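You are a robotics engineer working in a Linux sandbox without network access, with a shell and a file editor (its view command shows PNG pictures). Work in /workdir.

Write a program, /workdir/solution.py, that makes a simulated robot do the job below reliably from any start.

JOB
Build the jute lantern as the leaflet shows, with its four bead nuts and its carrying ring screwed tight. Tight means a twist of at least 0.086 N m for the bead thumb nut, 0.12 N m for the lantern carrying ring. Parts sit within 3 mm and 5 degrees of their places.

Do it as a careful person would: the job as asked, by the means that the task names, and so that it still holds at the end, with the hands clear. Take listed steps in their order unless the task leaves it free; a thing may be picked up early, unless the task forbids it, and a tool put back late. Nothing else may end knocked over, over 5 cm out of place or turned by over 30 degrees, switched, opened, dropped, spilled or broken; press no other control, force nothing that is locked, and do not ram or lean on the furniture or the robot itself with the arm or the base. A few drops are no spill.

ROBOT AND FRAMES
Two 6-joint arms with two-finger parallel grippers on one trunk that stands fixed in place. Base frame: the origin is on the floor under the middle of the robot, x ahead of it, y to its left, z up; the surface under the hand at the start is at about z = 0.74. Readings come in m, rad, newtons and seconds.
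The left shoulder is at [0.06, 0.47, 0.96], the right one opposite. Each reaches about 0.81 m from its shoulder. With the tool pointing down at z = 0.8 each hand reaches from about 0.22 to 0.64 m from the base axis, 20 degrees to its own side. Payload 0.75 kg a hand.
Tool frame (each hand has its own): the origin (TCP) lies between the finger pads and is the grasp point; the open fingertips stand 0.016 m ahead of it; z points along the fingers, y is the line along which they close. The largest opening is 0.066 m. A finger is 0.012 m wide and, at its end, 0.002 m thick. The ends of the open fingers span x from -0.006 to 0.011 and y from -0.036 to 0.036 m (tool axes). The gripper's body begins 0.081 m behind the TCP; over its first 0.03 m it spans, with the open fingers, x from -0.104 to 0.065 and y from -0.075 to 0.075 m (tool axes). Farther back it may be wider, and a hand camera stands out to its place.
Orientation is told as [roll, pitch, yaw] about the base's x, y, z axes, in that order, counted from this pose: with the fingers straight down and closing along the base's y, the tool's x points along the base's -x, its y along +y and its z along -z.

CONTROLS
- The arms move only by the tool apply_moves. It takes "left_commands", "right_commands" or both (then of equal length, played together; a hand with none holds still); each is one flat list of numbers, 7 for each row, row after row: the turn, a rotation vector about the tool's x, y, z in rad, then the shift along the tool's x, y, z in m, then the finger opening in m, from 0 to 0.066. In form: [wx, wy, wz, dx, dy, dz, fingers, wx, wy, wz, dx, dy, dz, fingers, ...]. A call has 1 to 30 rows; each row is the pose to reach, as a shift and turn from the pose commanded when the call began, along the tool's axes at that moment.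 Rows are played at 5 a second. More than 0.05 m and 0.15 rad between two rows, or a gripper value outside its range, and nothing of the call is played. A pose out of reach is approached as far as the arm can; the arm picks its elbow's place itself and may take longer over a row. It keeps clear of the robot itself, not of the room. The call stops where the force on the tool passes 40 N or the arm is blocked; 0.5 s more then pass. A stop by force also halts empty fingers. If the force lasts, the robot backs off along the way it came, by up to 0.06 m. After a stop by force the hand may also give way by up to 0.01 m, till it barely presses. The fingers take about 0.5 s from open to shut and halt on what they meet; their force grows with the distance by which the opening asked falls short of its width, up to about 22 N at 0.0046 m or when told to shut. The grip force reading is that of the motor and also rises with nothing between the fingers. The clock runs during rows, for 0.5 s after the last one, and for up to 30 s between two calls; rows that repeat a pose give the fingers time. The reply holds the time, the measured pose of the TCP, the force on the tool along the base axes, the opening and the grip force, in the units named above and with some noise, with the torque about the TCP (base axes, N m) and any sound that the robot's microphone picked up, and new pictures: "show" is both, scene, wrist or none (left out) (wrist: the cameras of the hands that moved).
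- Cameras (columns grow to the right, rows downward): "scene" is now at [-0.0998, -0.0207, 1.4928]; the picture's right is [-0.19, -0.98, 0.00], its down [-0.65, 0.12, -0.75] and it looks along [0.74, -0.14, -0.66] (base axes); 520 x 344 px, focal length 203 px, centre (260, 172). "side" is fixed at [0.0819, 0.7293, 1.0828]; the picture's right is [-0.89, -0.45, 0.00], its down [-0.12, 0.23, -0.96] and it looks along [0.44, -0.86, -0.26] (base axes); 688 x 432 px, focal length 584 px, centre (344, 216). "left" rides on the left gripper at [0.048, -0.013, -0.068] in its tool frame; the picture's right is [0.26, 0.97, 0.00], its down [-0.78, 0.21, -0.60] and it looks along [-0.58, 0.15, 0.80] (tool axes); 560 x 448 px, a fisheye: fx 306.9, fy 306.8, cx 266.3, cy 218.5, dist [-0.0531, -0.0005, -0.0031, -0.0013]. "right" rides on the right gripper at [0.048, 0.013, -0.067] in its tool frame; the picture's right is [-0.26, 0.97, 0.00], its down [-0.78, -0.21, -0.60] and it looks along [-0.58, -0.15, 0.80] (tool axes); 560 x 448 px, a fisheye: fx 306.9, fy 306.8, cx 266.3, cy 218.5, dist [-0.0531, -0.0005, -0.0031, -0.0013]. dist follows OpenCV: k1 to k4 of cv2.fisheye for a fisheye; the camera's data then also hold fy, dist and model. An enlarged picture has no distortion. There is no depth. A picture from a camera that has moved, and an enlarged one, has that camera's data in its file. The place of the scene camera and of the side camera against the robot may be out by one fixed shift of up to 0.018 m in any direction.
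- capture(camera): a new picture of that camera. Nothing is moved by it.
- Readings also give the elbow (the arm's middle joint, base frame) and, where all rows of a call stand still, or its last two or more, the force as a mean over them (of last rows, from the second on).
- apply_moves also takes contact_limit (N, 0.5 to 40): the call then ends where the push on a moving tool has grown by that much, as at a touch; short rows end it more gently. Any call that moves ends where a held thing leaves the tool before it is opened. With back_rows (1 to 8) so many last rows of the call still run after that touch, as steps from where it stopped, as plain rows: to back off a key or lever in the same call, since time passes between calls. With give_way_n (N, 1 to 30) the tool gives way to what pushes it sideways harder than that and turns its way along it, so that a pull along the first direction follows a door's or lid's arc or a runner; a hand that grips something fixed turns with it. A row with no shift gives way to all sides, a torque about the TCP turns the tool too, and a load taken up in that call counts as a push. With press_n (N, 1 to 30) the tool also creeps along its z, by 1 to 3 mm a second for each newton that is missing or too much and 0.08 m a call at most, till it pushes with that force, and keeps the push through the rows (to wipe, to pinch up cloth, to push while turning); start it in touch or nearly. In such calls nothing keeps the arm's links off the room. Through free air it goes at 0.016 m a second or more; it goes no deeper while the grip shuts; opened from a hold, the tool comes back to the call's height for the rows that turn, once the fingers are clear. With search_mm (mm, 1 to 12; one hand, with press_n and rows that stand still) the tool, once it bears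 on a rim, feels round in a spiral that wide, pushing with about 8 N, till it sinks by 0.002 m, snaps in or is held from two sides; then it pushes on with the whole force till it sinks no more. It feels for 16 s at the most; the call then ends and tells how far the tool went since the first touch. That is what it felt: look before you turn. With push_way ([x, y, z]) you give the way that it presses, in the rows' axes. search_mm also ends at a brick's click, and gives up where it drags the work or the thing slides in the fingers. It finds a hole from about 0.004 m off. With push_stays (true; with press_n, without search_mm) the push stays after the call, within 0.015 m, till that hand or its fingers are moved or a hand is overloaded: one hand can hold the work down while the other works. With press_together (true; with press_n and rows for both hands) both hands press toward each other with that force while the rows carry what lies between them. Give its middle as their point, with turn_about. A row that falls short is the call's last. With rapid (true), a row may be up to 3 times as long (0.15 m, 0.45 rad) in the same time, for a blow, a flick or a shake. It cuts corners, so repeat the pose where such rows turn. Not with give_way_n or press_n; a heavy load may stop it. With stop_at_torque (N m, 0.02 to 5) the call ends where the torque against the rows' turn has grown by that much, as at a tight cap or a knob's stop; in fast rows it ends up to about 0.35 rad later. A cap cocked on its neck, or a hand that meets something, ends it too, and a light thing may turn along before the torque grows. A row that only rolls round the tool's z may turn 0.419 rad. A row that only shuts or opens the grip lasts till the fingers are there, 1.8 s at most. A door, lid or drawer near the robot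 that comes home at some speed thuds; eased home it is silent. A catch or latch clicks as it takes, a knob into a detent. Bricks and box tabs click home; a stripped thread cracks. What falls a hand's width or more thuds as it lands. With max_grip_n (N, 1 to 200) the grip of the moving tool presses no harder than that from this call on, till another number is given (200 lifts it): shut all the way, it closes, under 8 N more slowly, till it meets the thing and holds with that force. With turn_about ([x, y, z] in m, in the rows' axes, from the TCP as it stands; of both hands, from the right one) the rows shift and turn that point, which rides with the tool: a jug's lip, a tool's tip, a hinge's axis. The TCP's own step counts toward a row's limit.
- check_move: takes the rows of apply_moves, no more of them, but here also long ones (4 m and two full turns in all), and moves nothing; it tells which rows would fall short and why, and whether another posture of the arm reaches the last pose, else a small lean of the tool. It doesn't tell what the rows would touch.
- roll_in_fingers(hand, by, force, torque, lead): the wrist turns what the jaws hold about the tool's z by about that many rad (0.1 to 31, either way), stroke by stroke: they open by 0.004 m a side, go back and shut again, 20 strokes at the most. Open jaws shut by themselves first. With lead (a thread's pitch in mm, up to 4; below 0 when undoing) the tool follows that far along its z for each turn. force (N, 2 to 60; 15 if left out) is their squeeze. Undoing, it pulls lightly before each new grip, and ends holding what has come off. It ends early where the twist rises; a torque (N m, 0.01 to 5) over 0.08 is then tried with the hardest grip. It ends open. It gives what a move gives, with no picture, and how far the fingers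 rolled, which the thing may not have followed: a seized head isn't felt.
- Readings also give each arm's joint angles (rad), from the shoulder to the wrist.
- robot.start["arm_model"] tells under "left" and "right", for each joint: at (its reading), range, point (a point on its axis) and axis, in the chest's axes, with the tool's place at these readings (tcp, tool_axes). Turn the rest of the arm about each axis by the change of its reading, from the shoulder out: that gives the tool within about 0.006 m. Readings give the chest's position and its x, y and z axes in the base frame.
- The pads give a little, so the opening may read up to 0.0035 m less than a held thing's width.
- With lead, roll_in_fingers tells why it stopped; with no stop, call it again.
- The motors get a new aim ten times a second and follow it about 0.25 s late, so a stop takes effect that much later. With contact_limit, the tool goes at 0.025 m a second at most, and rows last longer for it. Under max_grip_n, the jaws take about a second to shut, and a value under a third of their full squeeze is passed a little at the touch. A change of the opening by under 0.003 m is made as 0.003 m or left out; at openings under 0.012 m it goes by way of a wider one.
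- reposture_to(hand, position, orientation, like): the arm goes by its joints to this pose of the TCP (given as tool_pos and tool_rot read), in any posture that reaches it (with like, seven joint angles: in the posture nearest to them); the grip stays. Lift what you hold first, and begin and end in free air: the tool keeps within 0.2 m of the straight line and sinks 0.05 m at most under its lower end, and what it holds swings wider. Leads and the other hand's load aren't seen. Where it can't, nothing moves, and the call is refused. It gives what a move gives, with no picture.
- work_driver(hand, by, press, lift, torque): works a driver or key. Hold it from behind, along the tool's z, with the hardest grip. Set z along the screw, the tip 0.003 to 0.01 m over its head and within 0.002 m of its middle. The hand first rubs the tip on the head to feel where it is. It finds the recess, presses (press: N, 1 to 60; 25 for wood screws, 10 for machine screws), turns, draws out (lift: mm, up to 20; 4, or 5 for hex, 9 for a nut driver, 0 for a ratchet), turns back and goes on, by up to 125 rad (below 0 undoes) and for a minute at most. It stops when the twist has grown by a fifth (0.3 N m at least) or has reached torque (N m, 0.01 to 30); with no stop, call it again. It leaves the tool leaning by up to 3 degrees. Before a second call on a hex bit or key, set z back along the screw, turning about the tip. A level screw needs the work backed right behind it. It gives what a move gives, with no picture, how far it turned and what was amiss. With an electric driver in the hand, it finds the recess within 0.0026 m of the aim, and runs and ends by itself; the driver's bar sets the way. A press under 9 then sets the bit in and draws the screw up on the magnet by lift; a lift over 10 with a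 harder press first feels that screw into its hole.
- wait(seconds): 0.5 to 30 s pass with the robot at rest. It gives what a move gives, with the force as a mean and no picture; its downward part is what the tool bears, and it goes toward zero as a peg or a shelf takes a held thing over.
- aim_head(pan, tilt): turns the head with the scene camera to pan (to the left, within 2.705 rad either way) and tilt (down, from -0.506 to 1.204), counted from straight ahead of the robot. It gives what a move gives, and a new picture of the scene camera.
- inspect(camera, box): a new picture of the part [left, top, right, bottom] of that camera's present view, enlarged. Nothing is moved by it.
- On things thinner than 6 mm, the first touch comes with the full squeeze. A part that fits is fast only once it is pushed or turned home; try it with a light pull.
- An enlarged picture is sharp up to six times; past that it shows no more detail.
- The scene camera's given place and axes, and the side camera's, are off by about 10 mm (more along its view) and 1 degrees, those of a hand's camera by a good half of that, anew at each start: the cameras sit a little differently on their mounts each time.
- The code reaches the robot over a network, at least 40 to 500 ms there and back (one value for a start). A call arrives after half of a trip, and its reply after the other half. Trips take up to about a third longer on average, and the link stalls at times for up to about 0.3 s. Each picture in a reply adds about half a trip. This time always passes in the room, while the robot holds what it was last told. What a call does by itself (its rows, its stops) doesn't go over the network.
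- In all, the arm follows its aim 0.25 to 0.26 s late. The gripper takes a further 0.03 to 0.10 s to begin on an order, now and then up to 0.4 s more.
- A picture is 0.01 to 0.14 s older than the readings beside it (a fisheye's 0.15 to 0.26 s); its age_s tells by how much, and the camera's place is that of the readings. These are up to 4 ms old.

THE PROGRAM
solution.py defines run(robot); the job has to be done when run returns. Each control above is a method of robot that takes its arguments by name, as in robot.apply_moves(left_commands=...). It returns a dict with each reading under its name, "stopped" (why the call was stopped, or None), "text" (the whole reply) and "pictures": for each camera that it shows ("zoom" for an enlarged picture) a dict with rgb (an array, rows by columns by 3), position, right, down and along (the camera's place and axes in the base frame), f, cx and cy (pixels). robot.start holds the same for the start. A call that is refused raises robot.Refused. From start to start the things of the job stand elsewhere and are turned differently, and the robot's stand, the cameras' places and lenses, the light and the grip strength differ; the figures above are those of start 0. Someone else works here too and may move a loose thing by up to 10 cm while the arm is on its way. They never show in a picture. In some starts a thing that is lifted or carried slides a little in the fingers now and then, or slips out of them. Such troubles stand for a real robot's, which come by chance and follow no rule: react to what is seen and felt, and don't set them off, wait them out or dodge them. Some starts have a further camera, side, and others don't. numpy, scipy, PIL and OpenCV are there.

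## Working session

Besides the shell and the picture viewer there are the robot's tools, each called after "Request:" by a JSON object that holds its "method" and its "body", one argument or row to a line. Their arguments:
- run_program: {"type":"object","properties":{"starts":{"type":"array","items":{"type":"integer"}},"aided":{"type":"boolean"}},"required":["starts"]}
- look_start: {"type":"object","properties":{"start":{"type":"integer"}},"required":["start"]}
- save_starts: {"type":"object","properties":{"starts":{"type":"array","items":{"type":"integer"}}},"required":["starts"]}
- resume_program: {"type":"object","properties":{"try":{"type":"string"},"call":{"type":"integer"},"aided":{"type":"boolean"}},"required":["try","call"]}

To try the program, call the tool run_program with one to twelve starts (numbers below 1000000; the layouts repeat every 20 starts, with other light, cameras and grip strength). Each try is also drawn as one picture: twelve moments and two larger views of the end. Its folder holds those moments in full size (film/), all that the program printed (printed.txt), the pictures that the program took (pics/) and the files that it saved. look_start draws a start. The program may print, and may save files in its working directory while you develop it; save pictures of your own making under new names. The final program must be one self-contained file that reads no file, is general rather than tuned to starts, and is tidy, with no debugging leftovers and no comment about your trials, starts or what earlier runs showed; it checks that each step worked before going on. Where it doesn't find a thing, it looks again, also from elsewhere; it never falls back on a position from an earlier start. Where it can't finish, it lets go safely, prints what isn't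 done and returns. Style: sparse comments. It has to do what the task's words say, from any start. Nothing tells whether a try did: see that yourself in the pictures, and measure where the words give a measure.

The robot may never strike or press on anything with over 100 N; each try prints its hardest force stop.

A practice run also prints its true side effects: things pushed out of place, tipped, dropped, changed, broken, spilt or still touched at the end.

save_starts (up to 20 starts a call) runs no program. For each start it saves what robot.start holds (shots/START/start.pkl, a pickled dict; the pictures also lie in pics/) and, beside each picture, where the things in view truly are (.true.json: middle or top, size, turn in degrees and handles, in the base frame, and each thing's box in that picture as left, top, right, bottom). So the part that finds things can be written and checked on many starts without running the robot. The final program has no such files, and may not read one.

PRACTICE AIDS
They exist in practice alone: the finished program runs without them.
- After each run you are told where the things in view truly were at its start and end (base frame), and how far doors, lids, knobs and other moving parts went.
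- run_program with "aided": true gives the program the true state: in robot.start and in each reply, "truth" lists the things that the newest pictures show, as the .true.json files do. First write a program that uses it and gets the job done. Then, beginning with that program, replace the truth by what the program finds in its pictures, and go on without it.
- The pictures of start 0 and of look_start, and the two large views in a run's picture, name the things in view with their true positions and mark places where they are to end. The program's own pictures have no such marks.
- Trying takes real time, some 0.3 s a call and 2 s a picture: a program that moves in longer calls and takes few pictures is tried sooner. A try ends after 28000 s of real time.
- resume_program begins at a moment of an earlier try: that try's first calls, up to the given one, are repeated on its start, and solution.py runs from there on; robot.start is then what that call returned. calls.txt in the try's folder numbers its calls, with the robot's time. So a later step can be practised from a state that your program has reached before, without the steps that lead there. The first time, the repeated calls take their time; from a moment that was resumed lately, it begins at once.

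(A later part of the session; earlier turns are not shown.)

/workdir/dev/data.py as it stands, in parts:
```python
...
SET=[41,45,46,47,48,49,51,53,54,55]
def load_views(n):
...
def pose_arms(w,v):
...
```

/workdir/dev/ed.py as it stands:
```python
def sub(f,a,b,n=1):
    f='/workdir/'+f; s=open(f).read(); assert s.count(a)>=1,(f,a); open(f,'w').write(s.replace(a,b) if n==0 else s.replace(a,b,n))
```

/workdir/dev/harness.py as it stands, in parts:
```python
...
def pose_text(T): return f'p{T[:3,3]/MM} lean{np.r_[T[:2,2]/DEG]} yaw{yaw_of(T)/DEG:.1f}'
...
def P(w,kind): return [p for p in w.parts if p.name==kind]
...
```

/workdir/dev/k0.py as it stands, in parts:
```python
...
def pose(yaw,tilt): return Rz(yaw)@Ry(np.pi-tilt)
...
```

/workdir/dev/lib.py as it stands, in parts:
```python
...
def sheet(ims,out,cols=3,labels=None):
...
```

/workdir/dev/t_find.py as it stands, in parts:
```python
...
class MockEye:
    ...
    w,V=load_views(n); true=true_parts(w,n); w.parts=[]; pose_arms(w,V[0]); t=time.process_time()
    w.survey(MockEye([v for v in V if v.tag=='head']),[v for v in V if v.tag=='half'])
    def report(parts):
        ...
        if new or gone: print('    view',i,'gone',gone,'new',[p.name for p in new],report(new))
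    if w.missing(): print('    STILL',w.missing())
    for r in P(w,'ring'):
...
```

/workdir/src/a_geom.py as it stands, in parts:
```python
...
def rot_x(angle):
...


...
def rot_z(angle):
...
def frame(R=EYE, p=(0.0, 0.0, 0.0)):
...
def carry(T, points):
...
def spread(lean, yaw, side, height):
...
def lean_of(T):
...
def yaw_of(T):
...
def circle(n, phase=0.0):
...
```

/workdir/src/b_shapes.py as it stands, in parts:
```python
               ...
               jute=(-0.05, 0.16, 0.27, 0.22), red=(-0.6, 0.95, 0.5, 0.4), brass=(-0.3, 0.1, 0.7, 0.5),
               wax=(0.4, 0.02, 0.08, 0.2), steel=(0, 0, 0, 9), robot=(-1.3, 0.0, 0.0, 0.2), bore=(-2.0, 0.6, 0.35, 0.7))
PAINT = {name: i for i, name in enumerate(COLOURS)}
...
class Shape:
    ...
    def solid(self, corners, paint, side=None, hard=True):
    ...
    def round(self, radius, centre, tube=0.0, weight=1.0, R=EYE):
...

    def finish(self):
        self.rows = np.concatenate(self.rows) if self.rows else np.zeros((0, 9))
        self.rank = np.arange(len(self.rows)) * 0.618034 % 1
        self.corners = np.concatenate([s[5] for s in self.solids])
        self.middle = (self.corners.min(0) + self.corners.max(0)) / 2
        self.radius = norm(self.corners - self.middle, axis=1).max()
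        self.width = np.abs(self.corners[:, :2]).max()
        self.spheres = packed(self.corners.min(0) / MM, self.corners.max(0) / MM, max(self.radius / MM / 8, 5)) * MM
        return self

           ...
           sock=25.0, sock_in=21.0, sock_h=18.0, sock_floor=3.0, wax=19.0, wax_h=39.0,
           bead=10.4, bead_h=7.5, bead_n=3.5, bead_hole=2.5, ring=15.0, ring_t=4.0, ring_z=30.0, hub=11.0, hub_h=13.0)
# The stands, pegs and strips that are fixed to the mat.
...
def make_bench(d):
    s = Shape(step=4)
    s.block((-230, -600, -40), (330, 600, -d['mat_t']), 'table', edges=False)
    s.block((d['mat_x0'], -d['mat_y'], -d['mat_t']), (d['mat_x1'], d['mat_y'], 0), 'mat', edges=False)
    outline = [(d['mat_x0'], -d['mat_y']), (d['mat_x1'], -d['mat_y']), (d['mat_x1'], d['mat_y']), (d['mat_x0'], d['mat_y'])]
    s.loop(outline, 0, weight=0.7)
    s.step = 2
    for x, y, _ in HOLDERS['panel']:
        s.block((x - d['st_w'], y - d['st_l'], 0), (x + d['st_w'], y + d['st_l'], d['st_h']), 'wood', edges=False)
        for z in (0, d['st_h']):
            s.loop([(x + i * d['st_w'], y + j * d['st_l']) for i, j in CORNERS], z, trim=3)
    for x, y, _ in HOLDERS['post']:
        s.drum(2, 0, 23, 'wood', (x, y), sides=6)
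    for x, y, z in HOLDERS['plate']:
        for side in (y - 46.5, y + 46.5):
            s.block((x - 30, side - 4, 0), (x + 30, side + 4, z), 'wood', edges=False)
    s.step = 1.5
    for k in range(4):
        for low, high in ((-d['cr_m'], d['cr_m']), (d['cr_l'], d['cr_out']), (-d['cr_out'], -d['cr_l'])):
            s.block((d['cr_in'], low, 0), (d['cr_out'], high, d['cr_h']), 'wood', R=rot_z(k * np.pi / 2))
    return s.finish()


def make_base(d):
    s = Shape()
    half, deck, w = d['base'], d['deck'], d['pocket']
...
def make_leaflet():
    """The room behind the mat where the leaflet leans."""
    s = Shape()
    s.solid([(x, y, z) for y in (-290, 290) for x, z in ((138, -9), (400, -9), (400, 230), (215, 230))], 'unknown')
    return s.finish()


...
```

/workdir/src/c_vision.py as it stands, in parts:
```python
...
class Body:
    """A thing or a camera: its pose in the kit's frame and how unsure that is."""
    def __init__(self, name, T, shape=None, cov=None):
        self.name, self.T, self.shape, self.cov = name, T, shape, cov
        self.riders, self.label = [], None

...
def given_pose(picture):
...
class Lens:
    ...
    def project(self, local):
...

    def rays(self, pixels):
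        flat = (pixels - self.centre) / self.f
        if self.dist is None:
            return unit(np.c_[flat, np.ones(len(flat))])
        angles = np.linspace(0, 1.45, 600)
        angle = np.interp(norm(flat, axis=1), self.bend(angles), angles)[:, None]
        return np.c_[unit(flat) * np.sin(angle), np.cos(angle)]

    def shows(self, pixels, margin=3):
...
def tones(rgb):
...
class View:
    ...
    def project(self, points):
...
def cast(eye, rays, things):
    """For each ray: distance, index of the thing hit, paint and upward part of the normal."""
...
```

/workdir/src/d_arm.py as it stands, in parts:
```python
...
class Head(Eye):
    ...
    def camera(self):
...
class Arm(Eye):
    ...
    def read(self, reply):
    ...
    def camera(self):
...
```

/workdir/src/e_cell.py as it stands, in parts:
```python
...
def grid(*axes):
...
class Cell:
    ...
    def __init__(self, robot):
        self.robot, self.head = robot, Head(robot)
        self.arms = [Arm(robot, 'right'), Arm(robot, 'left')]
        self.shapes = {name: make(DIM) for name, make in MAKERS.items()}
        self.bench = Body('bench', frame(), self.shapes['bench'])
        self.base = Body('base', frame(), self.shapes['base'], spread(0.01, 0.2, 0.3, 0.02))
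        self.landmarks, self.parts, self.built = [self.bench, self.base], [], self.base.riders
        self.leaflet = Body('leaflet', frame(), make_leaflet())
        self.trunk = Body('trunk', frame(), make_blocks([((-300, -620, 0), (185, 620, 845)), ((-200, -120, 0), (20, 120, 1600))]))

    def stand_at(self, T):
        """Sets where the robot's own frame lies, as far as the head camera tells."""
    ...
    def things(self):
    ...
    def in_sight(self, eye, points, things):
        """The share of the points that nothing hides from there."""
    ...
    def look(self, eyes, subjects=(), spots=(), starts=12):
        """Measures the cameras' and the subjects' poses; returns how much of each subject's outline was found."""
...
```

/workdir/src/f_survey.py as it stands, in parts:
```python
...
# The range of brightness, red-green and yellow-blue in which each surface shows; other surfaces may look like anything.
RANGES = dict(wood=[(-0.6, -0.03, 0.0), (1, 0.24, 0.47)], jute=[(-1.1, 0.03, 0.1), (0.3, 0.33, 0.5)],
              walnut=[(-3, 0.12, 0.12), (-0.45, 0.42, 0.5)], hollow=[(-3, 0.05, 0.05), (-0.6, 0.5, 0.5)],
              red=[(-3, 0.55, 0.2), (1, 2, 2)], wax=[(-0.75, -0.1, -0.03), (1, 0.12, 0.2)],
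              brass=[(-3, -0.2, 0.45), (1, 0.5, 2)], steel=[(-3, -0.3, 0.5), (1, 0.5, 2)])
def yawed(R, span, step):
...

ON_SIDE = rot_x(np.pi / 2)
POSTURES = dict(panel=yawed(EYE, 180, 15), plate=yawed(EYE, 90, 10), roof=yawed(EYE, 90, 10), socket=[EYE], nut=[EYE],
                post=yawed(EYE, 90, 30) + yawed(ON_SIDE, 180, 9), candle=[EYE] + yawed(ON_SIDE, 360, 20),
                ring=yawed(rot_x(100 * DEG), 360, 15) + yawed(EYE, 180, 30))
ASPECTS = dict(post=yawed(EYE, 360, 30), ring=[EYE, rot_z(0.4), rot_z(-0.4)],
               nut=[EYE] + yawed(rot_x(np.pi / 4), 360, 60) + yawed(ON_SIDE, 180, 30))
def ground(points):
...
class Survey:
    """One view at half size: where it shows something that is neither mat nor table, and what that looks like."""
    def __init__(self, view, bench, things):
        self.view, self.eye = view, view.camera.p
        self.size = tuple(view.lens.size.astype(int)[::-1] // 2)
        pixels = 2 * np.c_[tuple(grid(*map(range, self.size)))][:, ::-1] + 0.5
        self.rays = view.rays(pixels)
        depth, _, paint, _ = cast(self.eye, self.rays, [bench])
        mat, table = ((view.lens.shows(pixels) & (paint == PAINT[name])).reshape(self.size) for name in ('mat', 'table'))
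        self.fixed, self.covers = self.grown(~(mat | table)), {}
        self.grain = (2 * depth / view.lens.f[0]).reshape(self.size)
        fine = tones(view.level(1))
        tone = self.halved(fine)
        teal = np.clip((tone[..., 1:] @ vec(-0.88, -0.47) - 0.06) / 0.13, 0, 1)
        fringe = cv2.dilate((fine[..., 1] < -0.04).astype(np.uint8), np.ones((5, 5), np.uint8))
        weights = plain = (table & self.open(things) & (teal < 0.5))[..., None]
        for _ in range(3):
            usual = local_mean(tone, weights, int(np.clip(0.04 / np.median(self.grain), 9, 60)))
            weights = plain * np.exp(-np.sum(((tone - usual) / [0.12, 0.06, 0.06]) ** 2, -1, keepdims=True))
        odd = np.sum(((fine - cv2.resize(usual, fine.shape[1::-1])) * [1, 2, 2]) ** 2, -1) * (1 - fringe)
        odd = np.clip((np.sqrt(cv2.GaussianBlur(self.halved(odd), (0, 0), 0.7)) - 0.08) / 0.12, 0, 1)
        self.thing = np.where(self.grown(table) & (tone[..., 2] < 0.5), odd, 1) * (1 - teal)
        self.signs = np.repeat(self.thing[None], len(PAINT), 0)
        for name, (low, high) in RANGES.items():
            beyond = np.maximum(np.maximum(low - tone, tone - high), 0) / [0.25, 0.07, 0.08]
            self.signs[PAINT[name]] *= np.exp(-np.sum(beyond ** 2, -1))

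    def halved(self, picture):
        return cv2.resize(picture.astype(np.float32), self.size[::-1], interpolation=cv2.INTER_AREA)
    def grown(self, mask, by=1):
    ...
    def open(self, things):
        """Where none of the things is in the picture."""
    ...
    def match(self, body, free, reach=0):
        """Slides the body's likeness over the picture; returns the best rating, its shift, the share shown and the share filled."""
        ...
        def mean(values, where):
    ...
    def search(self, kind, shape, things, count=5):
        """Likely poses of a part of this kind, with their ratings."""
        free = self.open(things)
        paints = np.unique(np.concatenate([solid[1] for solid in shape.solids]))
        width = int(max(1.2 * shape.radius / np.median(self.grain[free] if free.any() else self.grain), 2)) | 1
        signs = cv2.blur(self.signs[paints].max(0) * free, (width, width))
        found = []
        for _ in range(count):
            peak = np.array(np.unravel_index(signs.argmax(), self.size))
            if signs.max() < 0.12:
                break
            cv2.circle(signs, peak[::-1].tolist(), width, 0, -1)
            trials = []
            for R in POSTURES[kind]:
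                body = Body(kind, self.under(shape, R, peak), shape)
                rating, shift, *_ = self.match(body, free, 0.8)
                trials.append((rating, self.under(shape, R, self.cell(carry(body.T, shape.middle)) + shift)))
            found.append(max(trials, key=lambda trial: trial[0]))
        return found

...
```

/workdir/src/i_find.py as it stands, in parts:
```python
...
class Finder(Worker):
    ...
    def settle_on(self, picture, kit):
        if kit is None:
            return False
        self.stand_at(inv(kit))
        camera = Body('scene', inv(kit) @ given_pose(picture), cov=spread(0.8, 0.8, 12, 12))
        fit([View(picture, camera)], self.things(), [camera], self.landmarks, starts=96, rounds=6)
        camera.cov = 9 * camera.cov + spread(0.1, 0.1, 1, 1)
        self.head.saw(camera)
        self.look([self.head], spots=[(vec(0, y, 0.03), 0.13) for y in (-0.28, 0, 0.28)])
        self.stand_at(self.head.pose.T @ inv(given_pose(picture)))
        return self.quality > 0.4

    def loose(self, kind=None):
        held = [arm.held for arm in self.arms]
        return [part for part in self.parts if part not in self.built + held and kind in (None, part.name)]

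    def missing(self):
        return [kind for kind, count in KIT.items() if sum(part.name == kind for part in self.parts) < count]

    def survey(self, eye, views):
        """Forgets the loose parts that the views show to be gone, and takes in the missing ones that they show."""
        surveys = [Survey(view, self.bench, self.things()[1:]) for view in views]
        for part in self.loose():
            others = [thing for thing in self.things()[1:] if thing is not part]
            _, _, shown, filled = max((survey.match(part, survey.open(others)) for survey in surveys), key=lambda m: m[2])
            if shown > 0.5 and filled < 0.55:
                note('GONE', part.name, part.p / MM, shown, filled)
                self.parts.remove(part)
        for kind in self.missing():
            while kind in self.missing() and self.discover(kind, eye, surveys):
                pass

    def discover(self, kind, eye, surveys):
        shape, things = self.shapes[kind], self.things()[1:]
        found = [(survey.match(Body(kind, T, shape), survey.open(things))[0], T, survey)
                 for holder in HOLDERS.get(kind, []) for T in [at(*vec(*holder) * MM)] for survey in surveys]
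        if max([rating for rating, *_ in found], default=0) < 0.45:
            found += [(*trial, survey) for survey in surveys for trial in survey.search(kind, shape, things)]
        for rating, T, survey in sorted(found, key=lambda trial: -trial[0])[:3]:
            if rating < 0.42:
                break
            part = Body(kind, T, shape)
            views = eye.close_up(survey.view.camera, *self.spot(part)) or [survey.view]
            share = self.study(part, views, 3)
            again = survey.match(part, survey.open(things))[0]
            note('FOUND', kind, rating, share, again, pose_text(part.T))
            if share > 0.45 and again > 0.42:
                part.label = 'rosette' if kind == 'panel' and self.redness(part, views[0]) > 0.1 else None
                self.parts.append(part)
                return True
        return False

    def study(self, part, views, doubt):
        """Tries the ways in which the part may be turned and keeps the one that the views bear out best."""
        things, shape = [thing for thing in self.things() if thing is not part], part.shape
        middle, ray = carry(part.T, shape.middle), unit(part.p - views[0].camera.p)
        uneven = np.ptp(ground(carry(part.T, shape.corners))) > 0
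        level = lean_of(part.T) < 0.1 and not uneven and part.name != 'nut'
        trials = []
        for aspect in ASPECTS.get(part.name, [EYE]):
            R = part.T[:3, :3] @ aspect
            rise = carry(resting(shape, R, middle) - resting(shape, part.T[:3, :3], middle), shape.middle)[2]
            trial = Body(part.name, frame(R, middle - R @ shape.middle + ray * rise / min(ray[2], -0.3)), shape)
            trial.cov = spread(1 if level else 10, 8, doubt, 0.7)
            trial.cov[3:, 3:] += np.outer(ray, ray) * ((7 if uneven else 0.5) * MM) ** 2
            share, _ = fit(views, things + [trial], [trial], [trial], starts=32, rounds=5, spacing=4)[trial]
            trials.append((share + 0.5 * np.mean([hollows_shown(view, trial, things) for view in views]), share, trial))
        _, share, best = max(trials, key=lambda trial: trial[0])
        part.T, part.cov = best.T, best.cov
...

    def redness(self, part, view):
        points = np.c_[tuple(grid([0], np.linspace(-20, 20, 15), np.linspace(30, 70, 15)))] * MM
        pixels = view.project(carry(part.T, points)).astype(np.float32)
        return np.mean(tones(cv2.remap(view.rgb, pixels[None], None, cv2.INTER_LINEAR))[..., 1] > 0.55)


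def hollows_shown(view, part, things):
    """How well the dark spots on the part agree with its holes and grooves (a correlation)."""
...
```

View /tmp/a.jpg

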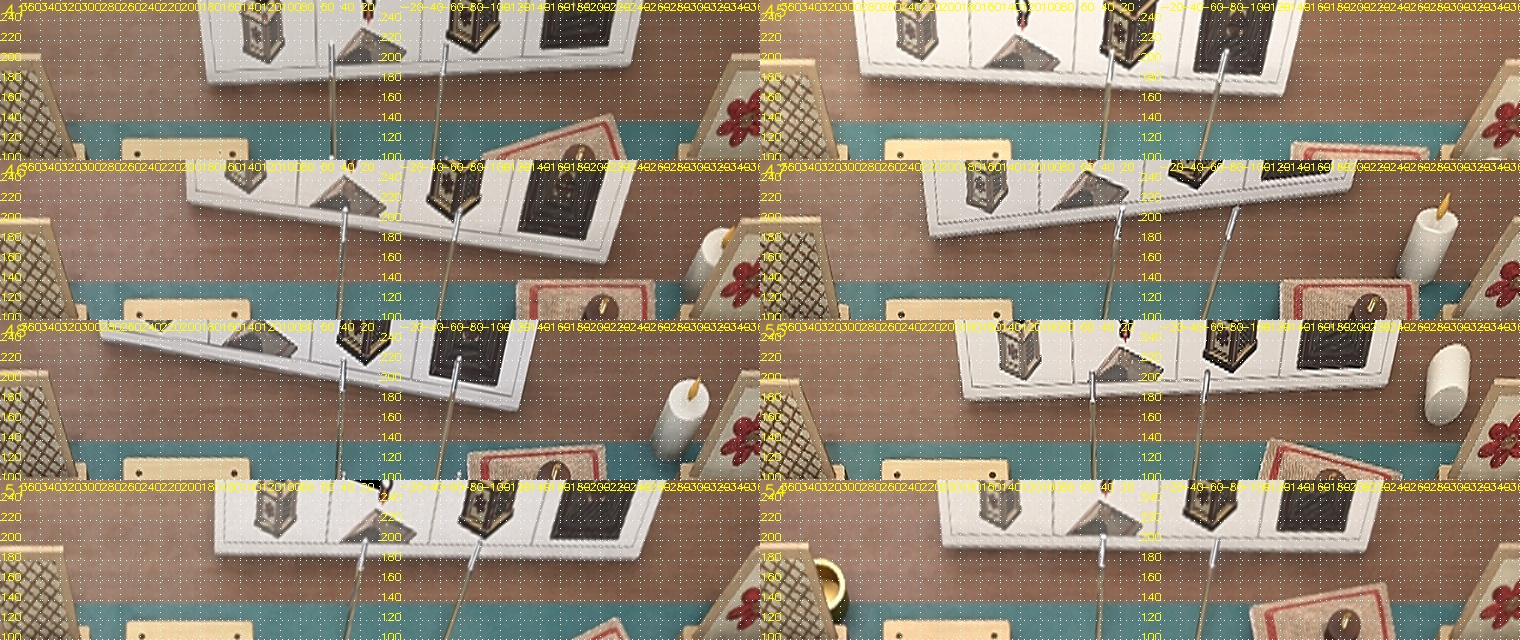

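```bash
cd /workdir && cat > /tmp/e.py <<'EOF'
exec(open('/workdir/dev/ed.py').read())
f='src/b_shapes.py'
sub(f,"ring=15.0, ring_t=4.0, ring_z=30.0, hub=11.0, hub_h=13.0","ring=15.9, ring_t=3.9, ring_z=32.0, hub=12.0, hub_h=12.0")
sub(f,"def finish(self):","def finish(self, middle=None):")
sub(f,"self.middle = (self.corners.min(0) + self.corners.max(0)) / 2\n        self.radius","self.middle = (self.corners.min(0) + self.corners.max(0)) / 2 if middle is None else middle * MM\n        self.radius")
sub(f,"""'jute')
    return s.finish()


""","""'cord')
    return s.finish(centre)

""")
sub(f,"bore=(-2.0, 0.6, 0.35, 0.7))","bore=(-2.0, 0.6, 0.35, 0.7),\n               cord=(-0.35, 0.26, 0.38, 0.22))")
sub(f,'''    """The room behind the mat where the leaflet leans."""''','''    """The room that the leaning leaflet takes up behind the middle of its lower edge."""''')
sub(f,"for y in (-290, 290) for x, z in ((138, -9), (400, -9), (400, 230), (215, 230))]","for y in (-222, 222) for x, z in ((-10, -9), (220, -9), (220, 250), (65, 250))]")
sub('src/e_cell.py',"Body('leaflet', frame(), make_leaflet())","Body('leaflet', at(0.16, 0, 0), make_leaflet())")
f='src/f_survey.py'
sub(f,"jute=[(-1.1, 0.03, 0.1), (0.3, 0.33, 0.5)],","jute=[(-0.7, 0.03, 0.1), (0.4, 0.25, 0.35)],\n              cord=[(-1.3, 0.1, 0.2), (0.3, 0.36, 0.55)],")
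sub(f,"ON_SIDE = rot_x(np.pi / 2)","ON_SIDE, RING_LYING = rot_x(np.pi / 2), rot_x(101.5 * DEG)")
sub(f,"yawed(rot_x(100 * DEG), 360, 15)","yawed(RING_LYING, 360, 20)")
sub(f,"ring=[EYE, rot_z(0.4), rot_z(-0.4)]","ring=RING_LYING.T @ yawed(RING_LYING, 360, 24)")
sub(f,"""* [1, 2, 2]) ** 2, -1) * (1 - fringe)
        odd = np.clip((np.sqrt(cv2.GaussianBlur(self.halved(odd), (0, 0), 0.7)) - 0.08) / 0.12, 0, 1)
        self.thing = np.where(self.grown(table) & (tone[..., 2] < 0.5), odd, 1) * (1 - teal)
""","""* [1, 2, 2]) ** 2, -1)
        rough = (fine[..., 0] - cv2.GaussianBlur(fine[..., 0], (0, 0), 2.0)) ** 2
        odd, rough = (np.sqrt(cv2.GaussianBlur(self.halved(values * (1 - fringe)), (0, 0), 0.7)) for values in (odd, rough))
        brown = self.grown(table) & (tone[..., 1:].max(-1) < 0.5)
        self.thing = np.where(brown, np.clip((odd - 0.08) / 0.12, 0, 1), 1) * (1 - teal)
""")
sub(f,"""-np.sum(beyond ** 2, -1))
""","""-np.sum(beyond ** 2, -1))
        self.signs[PAINT['cord']] *= np.where(brown, np.clip(rough / 0.06, 0.2, 1), 1)
""")
f='src/i_find.py'
sub(f,"""            _, _, shown, filled = max((survey.match(part, survey.open(others)) for survey in surveys), key=lambda m: m[2])
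            if shown > 0.5 and filled < 0.55:
""","""            _, _, shown, filled = max((survey.match(part, survey.open(others)) for survey in surveys), key=lambda m: m[2])
            if shown > 0.5 and filled < 0.5 or part.shown < min(shown - 0.15, 0.7):
""")
sub(f,"""            again = survey.match(part, survey.open(things))[0]
            note('FOUND', kind, rating, share, again, pose_text(part.T))
            if share > 0.45 and again > 0.42:
""","""            again, _, part.shown, _ = survey.match(part, survey.open(things))
            note('FOUND', kind, rating, share, again, part.shown, pose_text(part.T))
            if share > 0.45 and again > 0.36:
""")
sub(f,"if rating < 0.42:","if rating < 0.36:")
sub(f,"uneven = np.ptp(ground(carry(part.T, shape.corners))) > 0","uneven = np.ptp(ground(carry(part.T, shape.corners))) > 0 and (ground(middle) < 0 or part.name in ('ring', 'nut'))")
sub(f,"""        self.stand_at(self.head.pose.T @ inv(given_pose(picture)))
        return self.quality > 0.4
""","""        self.stand_at(self.head.pose.T @ inv(given_pose(picture)))
        return self.quality > 0.4

    def overview(self):
        self.look([self.head], spots=[(vec(-0.03, y, 0.02), 0.22) for y in (-0.24, 0.24)])
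        return self.views

    def find_leaflet(self, views):
        \"\"\"Finds the leaflet's white lower edge on the table behind the mat.\"\"\"
        best = 0.5
        for yaw in np.arange(-16, 17) * DEG:
            points = np.c_[tuple(grid(np.arange(0.13, 0.27, 0.003), np.arange(-0.35, 0.35, 0.005), [-9 * MM]))] @ rot_z(yaw).T
            white = 0
            for view in views:
                tone = tones(view.sample(points))
                white = np.maximum(white, (tone[:, 0] > -0.6) & (np.abs(tone[:, 1:]).max(1) < 0.15))
            white = white.reshape(-1, 140).astype(np.float32)
            edge = cv2.blur(white[3:] * (1 - white[:-3]), (85, 1), borderType=cv2.BORDER_CONSTANT)
            if edge.max() > best:
                best, self.leaflet.T = edge.max(), at(*points[140 * 3 + edge.argmax(), :2], 0, yaw)
""")
sub(f,"""        pixels = view.project(carry(part.T, points)).astype(np.float32)
        return np.mean(tones(cv2.remap(view.rgb, pixels[None], None, cv2.INTER_LINEAR))[..., 1] > 0.55)
""","""        return np.mean(tones(view.sample(carry(part.T, points)))[:, 1] > 0.55)
""")
sub('src/c_vision.py',"""    def rays(self, pixels):
        return self.lens""","""    def sample(self, points):
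        return cv2.remap(self.rgb, self.project(points)[None].astype(np.float32), None, cv2.INTER_LINEAR)[0]

    def rays(self, pixels):
        return self.lens""")
sub('src/c_vision.py',"self.riders, self.label = [], None","self.riders, self.label, self.shown = [], None, 1.0")
sub('dev/t_find.py',"    w.survey(MockEye([v for v in V if v.tag=='head'])","    w.leaflet=Body('leaflet',at(.16,0,0),make_leaflet()); w.find_leaflet([v for v in V if v.tag=='half']); note(pose_text(w.leaflet.T))\n    w.survey(MockEye([v for v in V if v.tag=='head'])")
EOF
python3 /tmp/e.py; python3 dev/t_find.py -v 41 | cut -c1-120 | head -40
```

```text
[0 0s] p[188.46 -38.45   0.  ] lean[0. 0.] yaw2.0
[0 0s] FOUND panel 0.81 0.75 0.80 0.74 p[  79.84 -334.77    1.97] lean[ 0.08 -0.12] yaw0.4
[0 0s] FOUND panel 0.72 0.75 0.72 0.65 p[ -19.99 -335.      1.97] lean[-0.05  0.04] yaw0.1
[0 0s] FOUND panel 0.70 0.84 0.70 0.63 p[-20.29 334.9    1.96] lean[0.12 0.  ] yaw-0.1
[0 0s] FOUND panel 0.67 0.84 0.76 0.74 p[ 80.02 335.11   1.99] lean[ 0.04 -0.03] yaw0.0
[0 0s] FOUND plate 0.86 0.84 0.86 0.83 p[ 35.21 190.13   8.  ] lean[ 0.43 -0.13] yaw0.2
[0 0s] FOUND roof 0.74 0.80 0.85 1.00 p[  24.85 -175.09   -0.14] lean[ 0.06 -0.14] yaw17.6
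[0 0s] FOUND post 0.82 0.76 0.83 0.91 p[-129.34 -135.6    -0.01] lean[-0.3   0.29] yaw-179.9
[0 0s] FOUND post 0.81 0.83 0.80 0.92 p[-129.67 -200.28   -0.  ] lean[-0.15  0.08] yaw179.8
[0 0s] FOUND post 0.80 0.69 0.80 0.91 p[-129.55  135.12   -0.  ] lean[-0.22 -0.09] yaw90.3
[0 0s] FOUND post 0.78 0.76 0.79 0.92 p[-129.62  200.44   -0.02] lean[-0.14 -0.25] yaw90.9
[0 0s] FOUND socket 0.69 0.81 0.69 1.00 p[-76.43 280.26  -0.33] lean[-0.16 -0.07] yaw-0.0
[0 0s] FOUND candle 0.77 0.82 0.76 1.00 p[ -74.99 -377.72   -0.22] lean[-0.6   0.66] yaw0.0
[0 0s] FOUND nut 0.76 0.84 0.77 1.00 p[-174.8   225.14    7.55] lean[-0.97 -0.94] yaw0.0
[0 0s] FOUND nut 0.67 0.73 0.68 1.00 p[-186.26    2.95    6.89] lean[-0.96  0.34] yaw0.0
[0 0s] FOUND nut 0.54 0.86 0.55 1.00 p[-197.29  307.2     1.32] lean[-35.14  -8.3 ] yaw-61.8
[0 0s] FOUND nut 0.52 0.81 0.54 1.00 p[-207.93 -117.22    1.01] lean[57.09 -3.92] yaw85.9
[0 0s] FOUND ring 0.60 0.39 0.40 1.00 p[-170.19 -374.35   13.53] lean[ 51.71 -23.53] yaw60.6
[0 0s] FOUND ring 0.44 0.39 0.14 0.16 p[-265.91 -467.1     5.17] lean[21.3  46.89] yaw155.4
[0 0s] FOUND ring 0.43 0.29 0.30 0.86 p[-255.39  -42.81    5.43] lean[56.65  1.21] yaw94.0
41 12.0s missing ['ring'] nut[-197.  307.    1.] d2.7 l2 y0 postyaw [180, -180, 90, 91]
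[0 0s] FOUND ring 0.61 0.66 0.66 1.00 p[-139.24 -376.38   14.03] lean[  1.5  -54.01] yaw0.6
    view 0 gone [] new ['ring'] ring[-139. -376.   14.] lean109
```

```bash
cd /workdir && python3 dev/t_find.py | cut -c1-220
```

```text
41 11.3s missing ['ring'] nut[-197.  307.    1.] d2.7 l2 y0 postyaw [180, -180, 90, 91]
    view 0 gone [] new ['ring'] ring[-139. -376.   14.] lean109
45 13.3s missing ['nut'] candle[  41. -303.   19.] d15.9 l90 y0; ring[ -60. -354.   12.] lean104 postyaw [179, 90, -180, 91]
    STILL ['nut']
46 15.1s missing ['nut'] candle[ 108. -307.   18.] d17.2 l88 y0; ring[-186. -288.   11.] lean101 postyaw [179, 90, -178, 91]
    view 10 gone [] new ['nut'] 
47 13.3s missing ['socket'] candle[ 144. -292.    9.] d21.6 l61 y0; ring[-146. -288.   14.] lean102 postyaw [179, 90, 179, 90]
    view 12 gone [] new ['socket'] 
48 9.9s missing ['nut'] ring[ -74. -407.   10.] lean90 postyaw [180, 90, -178, 92]
    STILL ['nut']
49 12.5s missing ['ring'] socket[-93. 398.  -4.] d2.8 l0 y0 postyaw [179, 90, 180, 91]
    STILL ['ring']
51 12.7s missing ['ring']  postyaw [179, 89, 178, 91]
    view 4 gone [] new ['ring'] ring[ 110. -408.   -9.] lean16
53 10.9s missing ['nut'] socket[-104.  389.   -3.] d3.6 l1 y0; ring[ -70. -278.   14.] lean102 postyaw [179, 90, -180, 91]
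    view 0 gone [] new ['nut'] 
    STILL ['nut']
54 14.0s missing ['socket', 'ring'] nut[-198. -287.    1.] d3.3 l3 y0 postyaw [180, 90, -178, 91]
    view 4 gone [] new ['ring'] ring[  39. -359.   14.] lean102
    view 14 gone [] new ['socket'] socket[131. 310.  -4.] d5.5 l1 y0
55 13.3s missing [] candle[ 159. -297.   10.] d5.9 l7 y0; ring[-137. -384.    6.] lean113 postyaw [180, 90, -179, 91]
```

View /tmp/a.jpg

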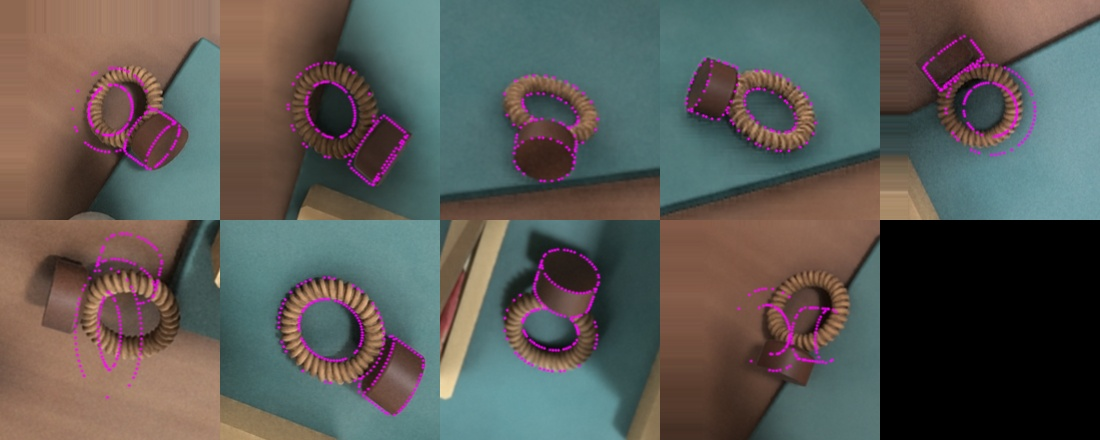

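```bash
cd /workdir && python3 dev/t_find.py -v 48 53 49 | grep -E "nut|ring" | cut -c8-120 | head -50; cat > /tmp/t.py <<'EOF'
exec(open('/workdir/dev/data.py').read())
ims=[]
for n in (48,53,49):
    w,V=load_views(n); ims+=[v.rgb for v in V if v.tag=='half'][:1]
sheet(ims,'/tmp/a.jpg',3)
EOF
python3 /tmp/t.py
```

```text
FOUND nut 0.80 0.87 0.81 1.00 p[-178.03 -349.26    7.51] lean[-0.14  0.1 ] yaw0.0
FOUND nut 0.78 0.87 0.79 1.00 p[-178.85  127.03    7.53] lean[-0.68 -0.35] yaw0.0
FOUND nut 0.77 0.86 0.79 1.00 p[-129.77  -87.09    7.52] lean[-0.71  0.24] yaw0.0
FOUND ring 0.72 0.78 0.69 1.00 p[ -73.92 -407.33   10.38] lean[-10.83  56.26] yaw-168.5
s missing ['nut'] ring[ -74. -407.   10.] lean90 postyaw [180, 90, -178, 92]
LL ['nut']
FOUND nut 0.73 0.86 0.76 1.00 p[-164.69   27.88    7.49] lean[-1.01  0.22] yaw-0.0
FOUND nut 0.63 0.79 0.64 1.00 p[-187.13  248.31    6.63] lean[-1.52 -0.5 ] yaw0.0
FOUND ring 0.76 0.84 0.80 1.00 p[ -70.05 -277.92   13.97] lean[-13.2  -54.53] yaw-14.0
s missing ['nut'] socket[-104.  389.   -3.] d3.6 l1 y0; ring[ -70. -278.   14.] lean102 postyaw [179, 90, -180, 9
FOUND nut 0.55 0.79 0.51 0.56 p[ -70.6  -165.67    7.53] lean[-0.81  0.17] yaw-0.0
w 0 gone [] new ['nut'] 
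LL ['nut']
FOUND nut 0.74 0.83 0.75 1.00 p[-183.6  -337.68    7.03] lean[-0.15  0.03] yaw0.0
FOUND nut 0.71 0.86 0.74 1.00 p[-176.87   41.91    7.55] lean[-0.67  0.69] yaw0.0
FOUND nut 0.70 0.78 0.72 1.00 p[-185.49 -238.68    6.86] lean[-0.43  0.48] yaw-0.0
FOUND nut 0.50 0.79 0.51 1.00 p[-208.51  200.63    0.97] lean[57.25 -1.74] yaw88.2
FOUND ring 0.45 0.47 0.16 0.17 p[-263.94 -409.6     5.17] lean[17.7  51.37] yaw169.3
FOUND ring 0.43 0.31 0.32 0.69 p[-255.91  204.55    5.26] lean[51.77 23.48] yaw111.3
FOUND ring 0.41 0.46 0.18 0.12 p[-282.05 -160.11    5.23] lean[55.27 -9.71] yaw79.1
s missing ['ring'] socket[-93. 398.  -4.] d2.8 l0 y0 postyaw [179, 90, 180, 91]
FOUND ring 0.38 0.26 0.43 1.00 p[ 168.36 -467.89    5.23] lean[54.05  6.02] yaw94.4
FOUND ring 0.39 0.50 0.07 0.09 p[-91.43 380.62   5.22] lean[19.29 53.63] yaw159.9
LL ['ring']
```

View /tmp/a.jpg

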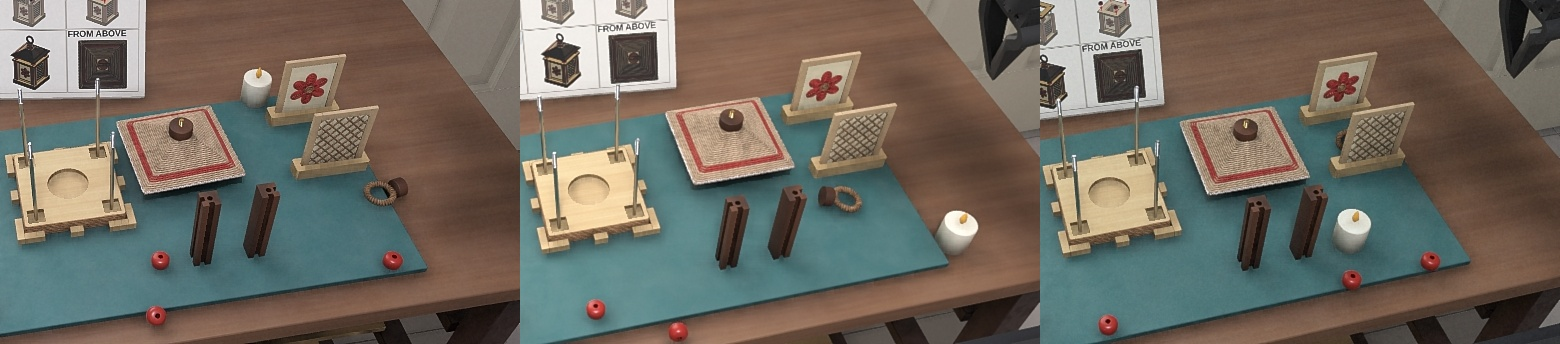

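```bash
cd /workdir && cat > /tmp/e.py <<'EOF'
exec(open('/workdir/dev/ed.py').read())
f='src/f_survey.py'
sub(f,"""        depth, _, paint, _ = cast(self.eye, self.rays, [bench])
        mat, table = ((view.lens.shows(pixels) & (paint == PAINT[name])).reshape(self.size) for name in ('mat', 'table'))
""","""        depth, _, paint, rise = cast(self.eye, self.rays, [bench])
        mat, table = ((view.lens.shows(pixels) & (paint == PAINT[name]) & (rise > least)).reshape(self.size)
                      for name, least in (('mat', -1), ('table', 0.5)))
""")
sub(f,"paints = np.unique(np.concatenate([solid[1] for solid in shape.solids]))","paints = np.intersect1d(np.concatenate([solid[1] for solid in shape.solids]), [PAINT[name] for name in RANGES])")
sub(f," + yawed(EYE, 180, 30))",")")
f='src/i_find.py'
sub(f,"vec(-0.03, y, 0.02), 0.22","vec(-0.06, y, 0.02), 0.23")
sub(f,"""        trials = []
        for aspect""","""        surveys = [Survey(view, self.bench, things[1:] + [part]) for view in views if part.name == 'ring']
        trials = []
        for aspect in""")
sub(f,"for aspect in in","for aspect in")
sub(f,"""            trials.append((share + 0.5 * np.mean([hollows_shown(view, trial, things) for view in views]), share, trial))
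""","""            looks = [survey.match(trial, survey.open(things[1:]))[0] for survey in surveys] or [hollows_shown(view, trial, things) for view in views]
            trials.append((share + 0.7 * np.mean(looks), share, trial))
""")
sub(f,"spread(1 if level else 10, 8, doubt, 0.7)","spread(1 if level else 12 if uneven or part.name == 'nut' else 3, 8, doubt, 0.7)")
sub(f,"level = lean_of(part.T) < 0.1 and not uneven and part.name != 'nut'","level = lean_of(part.T) < 0.1 and not uneven and part.name != 'nut'")
sub('dev/t_find.py',"""    if w.missing()""","""    for p in w.loose():
        if p.name in('panel','plate'): continue
        c=carry(p.T,p.shape.middle); vs=[]
        for v in V:
            pose_arms(w,v); o=[t for t in w.things() if t is not p]; pts=c+.7*p.shape.radius*np.r_[circle(8),[UP]]*[1,1,1] if p.name!='post' else c+np.outer([-.02,.02,.05],UP)
            if v.tag!='half' and v.lens.shows(v.project(pts),3).all(): vs.append((w.in_sight(v.camera.p,pts,o)**3*v.lens.f[0]/norm(v.camera.p-c),v))
        hand=[x for x in vs if x[1].tag!='head' and x[0]>700]; head=[x for x in vs if x[1].tag=='head' and x[0]>300]
        if not hand: continue
        use=[max(x,key=lambda x:x[0])[1] for x in(hand,head) if x]; pose_arms(w,use[0]); sh=w.study(p,use,4)
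        r=report([p])
        if r or sh<.6: print('    examined',p.name,len(use),round(sh,2),r)
    print('    postyaw',[round(yaw_of(p.T)/DEG) for p in sorted(P(w,'post'),key=lambda p:p.p[1])])
    if w.missing()""")
EOF
python3 /tmp/e.py; python3 dev/t_find.py | cut -c1-220
```

```text
41 12.7s missing [] nut[-197.  307.    1.] d3.5 l3 y0; ring[-136. -376.   11.] lean115 postyaw [180, 90, -179, 91]
    examined ring 2 0.71 ring[-140. -374.   16.] lean115
    postyaw [180, 90, 180, 91]
45 9.0s missing ['nut'] candle[  41. -303.   19.] d15.9 l90 y0; ring[ -61. -354.   12.] lean104 postyaw [179, 90, -180, 91]
    examined ring 2 0.76 ring[ -63. -352.   15.] lean105
    postyaw [180, 90, 180, 91]
    STILL ['nut']
46 9.0s missing ['nut'] candle[ 108. -307.   18.] d17.2 l88 y0; ring[-186. -288.   11.] lean101 postyaw [179, 90, -178, 91]
    view 10 gone [] new ['nut'] 
    examined ring 2 0.79 ring[-188. -287.   14.] lean101
    postyaw [179, 90, -180, 91]
47 9.6s missing ['socket'] candle[ 148. -292.    8.] d20.2 l69 y0; ring[-146. -288.   14.] lean102 postyaw [179, 90, 179, 90]
    view 12 gone [] new ['socket'] 
    examined candle 2 0.23 candle[ 149. -290.    8.] d18.8 l70 y0
    postyaw [179, 90, 180, 90]
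48 9.4s missing [] nut[-198.  -66.    1.] d2.9 l3 y0; ring[ -74. -408.   10.] lean91 postyaw [180, 90, -178, 91]
    examined ring 2 0.72 ring[ -69. -411.    4.] lean90
    postyaw [180, 90, -180, 91]
49 9.5s missing ['ring'] socket[-92. 398.  -5.] d3.4 l0 y0 postyaw [179, 90, 180, 91]
    postyaw [180, 89, -179, 90]
    STILL ['ring']
51 7.7s missing [] ring[ 101. -423.    5.] lean102 postyaw [179, 89, 178, 91]
    view 6 gone ['ring'] new ['ring'] ring[ 128. -436.    1.] lean88
    examined nut 2 0.76 nut[-186.   57.    9.] d2.7 l6 y0
    examined ring 1 0.75 ring[ 128. -436.    0.] lean88
    postyaw [-180, 90, -180, 91]
53 7.8s missing ['nut'] socket[-104.  389.   -3.] d3.6 l1 y0; ring[ -70. -278.   14.] lean102 postyaw [179, 90, -180, 91]
    view 0 gone [] new ['nut'] 
    examined ring 2 0.71 ring[ -71. -278.   14.] lean102
    postyaw [180, -180, 180, 91]
54 8.0s missing ['socket', 'ring'] nut[-198. -287.    0.] d3.4 l2 y0 postyaw [180, 90, -178, 91]
    view 4 gone [] new ['ring'] ring[  39. -359.   14.] lean102
    view 14 gone [] new ['socket'] socket[131. 310.  -4.] d5.5 l1 y0
    examined ring 1 0.76 ring[  39. -359.   13.] lean102
    postyaw [180, 90, 180, 91]
55 10.1s missing [] ring[-114. -394.   13.] lean98 postyaw [180, 90, -179, 91]
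    examined ring 2 0.69 ring[-112. -392.   14.] lean109
    postyaw [180, 90, -180, 91]
```

View /tmp/a.jpg

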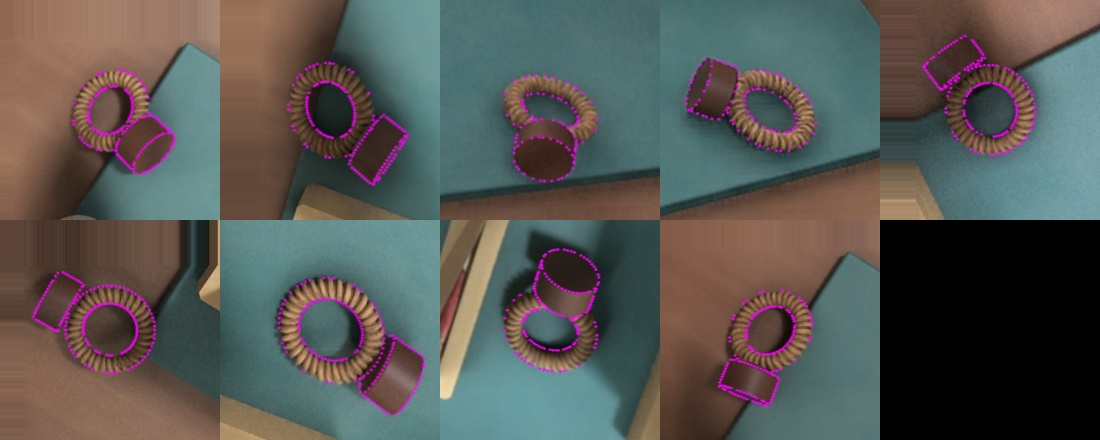

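```bash
cd /workdir && cat > /tmp/t.py <<'EOF'
exec(open('/workdir/dev/data.py').read())
ims=[]; stats=[]
def hol2(view,part,things):
    corners = view.project(carry(part.T, part.shape.corners))
    pixels = np.c_[tuple(grid(*np.linspace(corners.min(0), corners.max(0), 90).T))]
    _, owner, paint, rise = cast(view.camera.p, view.rays(pixels), [part] + things)
    own = (owner == 0) & view.lens.shows(pixels)
    tone = tones(cv2.remap(view.rgb, pixels[None, own].astype(np.float32), None, cv2.INTER_LINEAR))[0, :, 0]
    hollow = np.isin(paint[own], [PAINT['hollow'], PAINT['bore']]); o=[]
    for face in (rise[own]>.7,rise[own]<=.7):
        o.append(np.corrcoef(hollow[face],np.maximum(-tone[face],np.median(-tone[face])))[0,1] if 3<hollow[face].sum()<face.sum() else 0)
    return o
for n in SET:
  w,V=load_views(n)
  for p,yaw in zip(sorted(P(w,'post'),key=lambda p:p.p[1]),(180,90,180,90)):
    for v in V:
      if v.tag=='half': continue
      pose_arms(w,v); o=[t for t in w.things() if t is not p]; pts=p.p+np.outer([.06,.1,.11],UP)
      if not v.lens.shows(v.project(pts),20).all() or w.in_sight(v.camera.p,pts+.0,o)<1 or v.lens.f[0]/norm(v.camera.p-pts[1])<1000: continue
      r=[]
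      for k in range(4):
        t=Body('post',at(*p.p,(yaw+90*k)*DEG),p.shape,spread(1,4,1.5,.7)); s,c=fit([v],o+[t],[t],[t],starts=16,rounds=4,spacing=4)[t]
        r.append((s,hollows_shown(v,t,o),*hol2(v,t,o)))
      r=np.array(r); stats.append((v.tag=='head',*(r[0]-r[1:].max(0)),*[(x[0]-x[1:].max()) for x in(r@[1,.7,0,0],r@[1,0,.7,0],r@[1,0,.5,.5],r@[1,0,1,.5])]))
S=np.array(stats)
for h in(1,0):
    a=S[S[:,0]==h,1:]; print(len(a),'wrong',(a<0).sum(0),'min',a.min(0),'med',np.median(a,0))
EOF
python3 /tmp/t.py
```

```text
43 wrong [7 0 0 5 3 0 0 0] min [-0.04  0.    0.07 -0.05 -0.03  0.2   0.13  0.28] med [0.02 0.12 0.3  0.1  0.14 0.26 0.26 0.41]
14 wrong [0 0 0 1 0 0 0 0] min [ 0.    0.02  0.19 -0.03  0.02  0.18  0.12  0.25] med [0.06 0.09 0.24 0.07 0.2  0.26 0.27 0.4 ]
```

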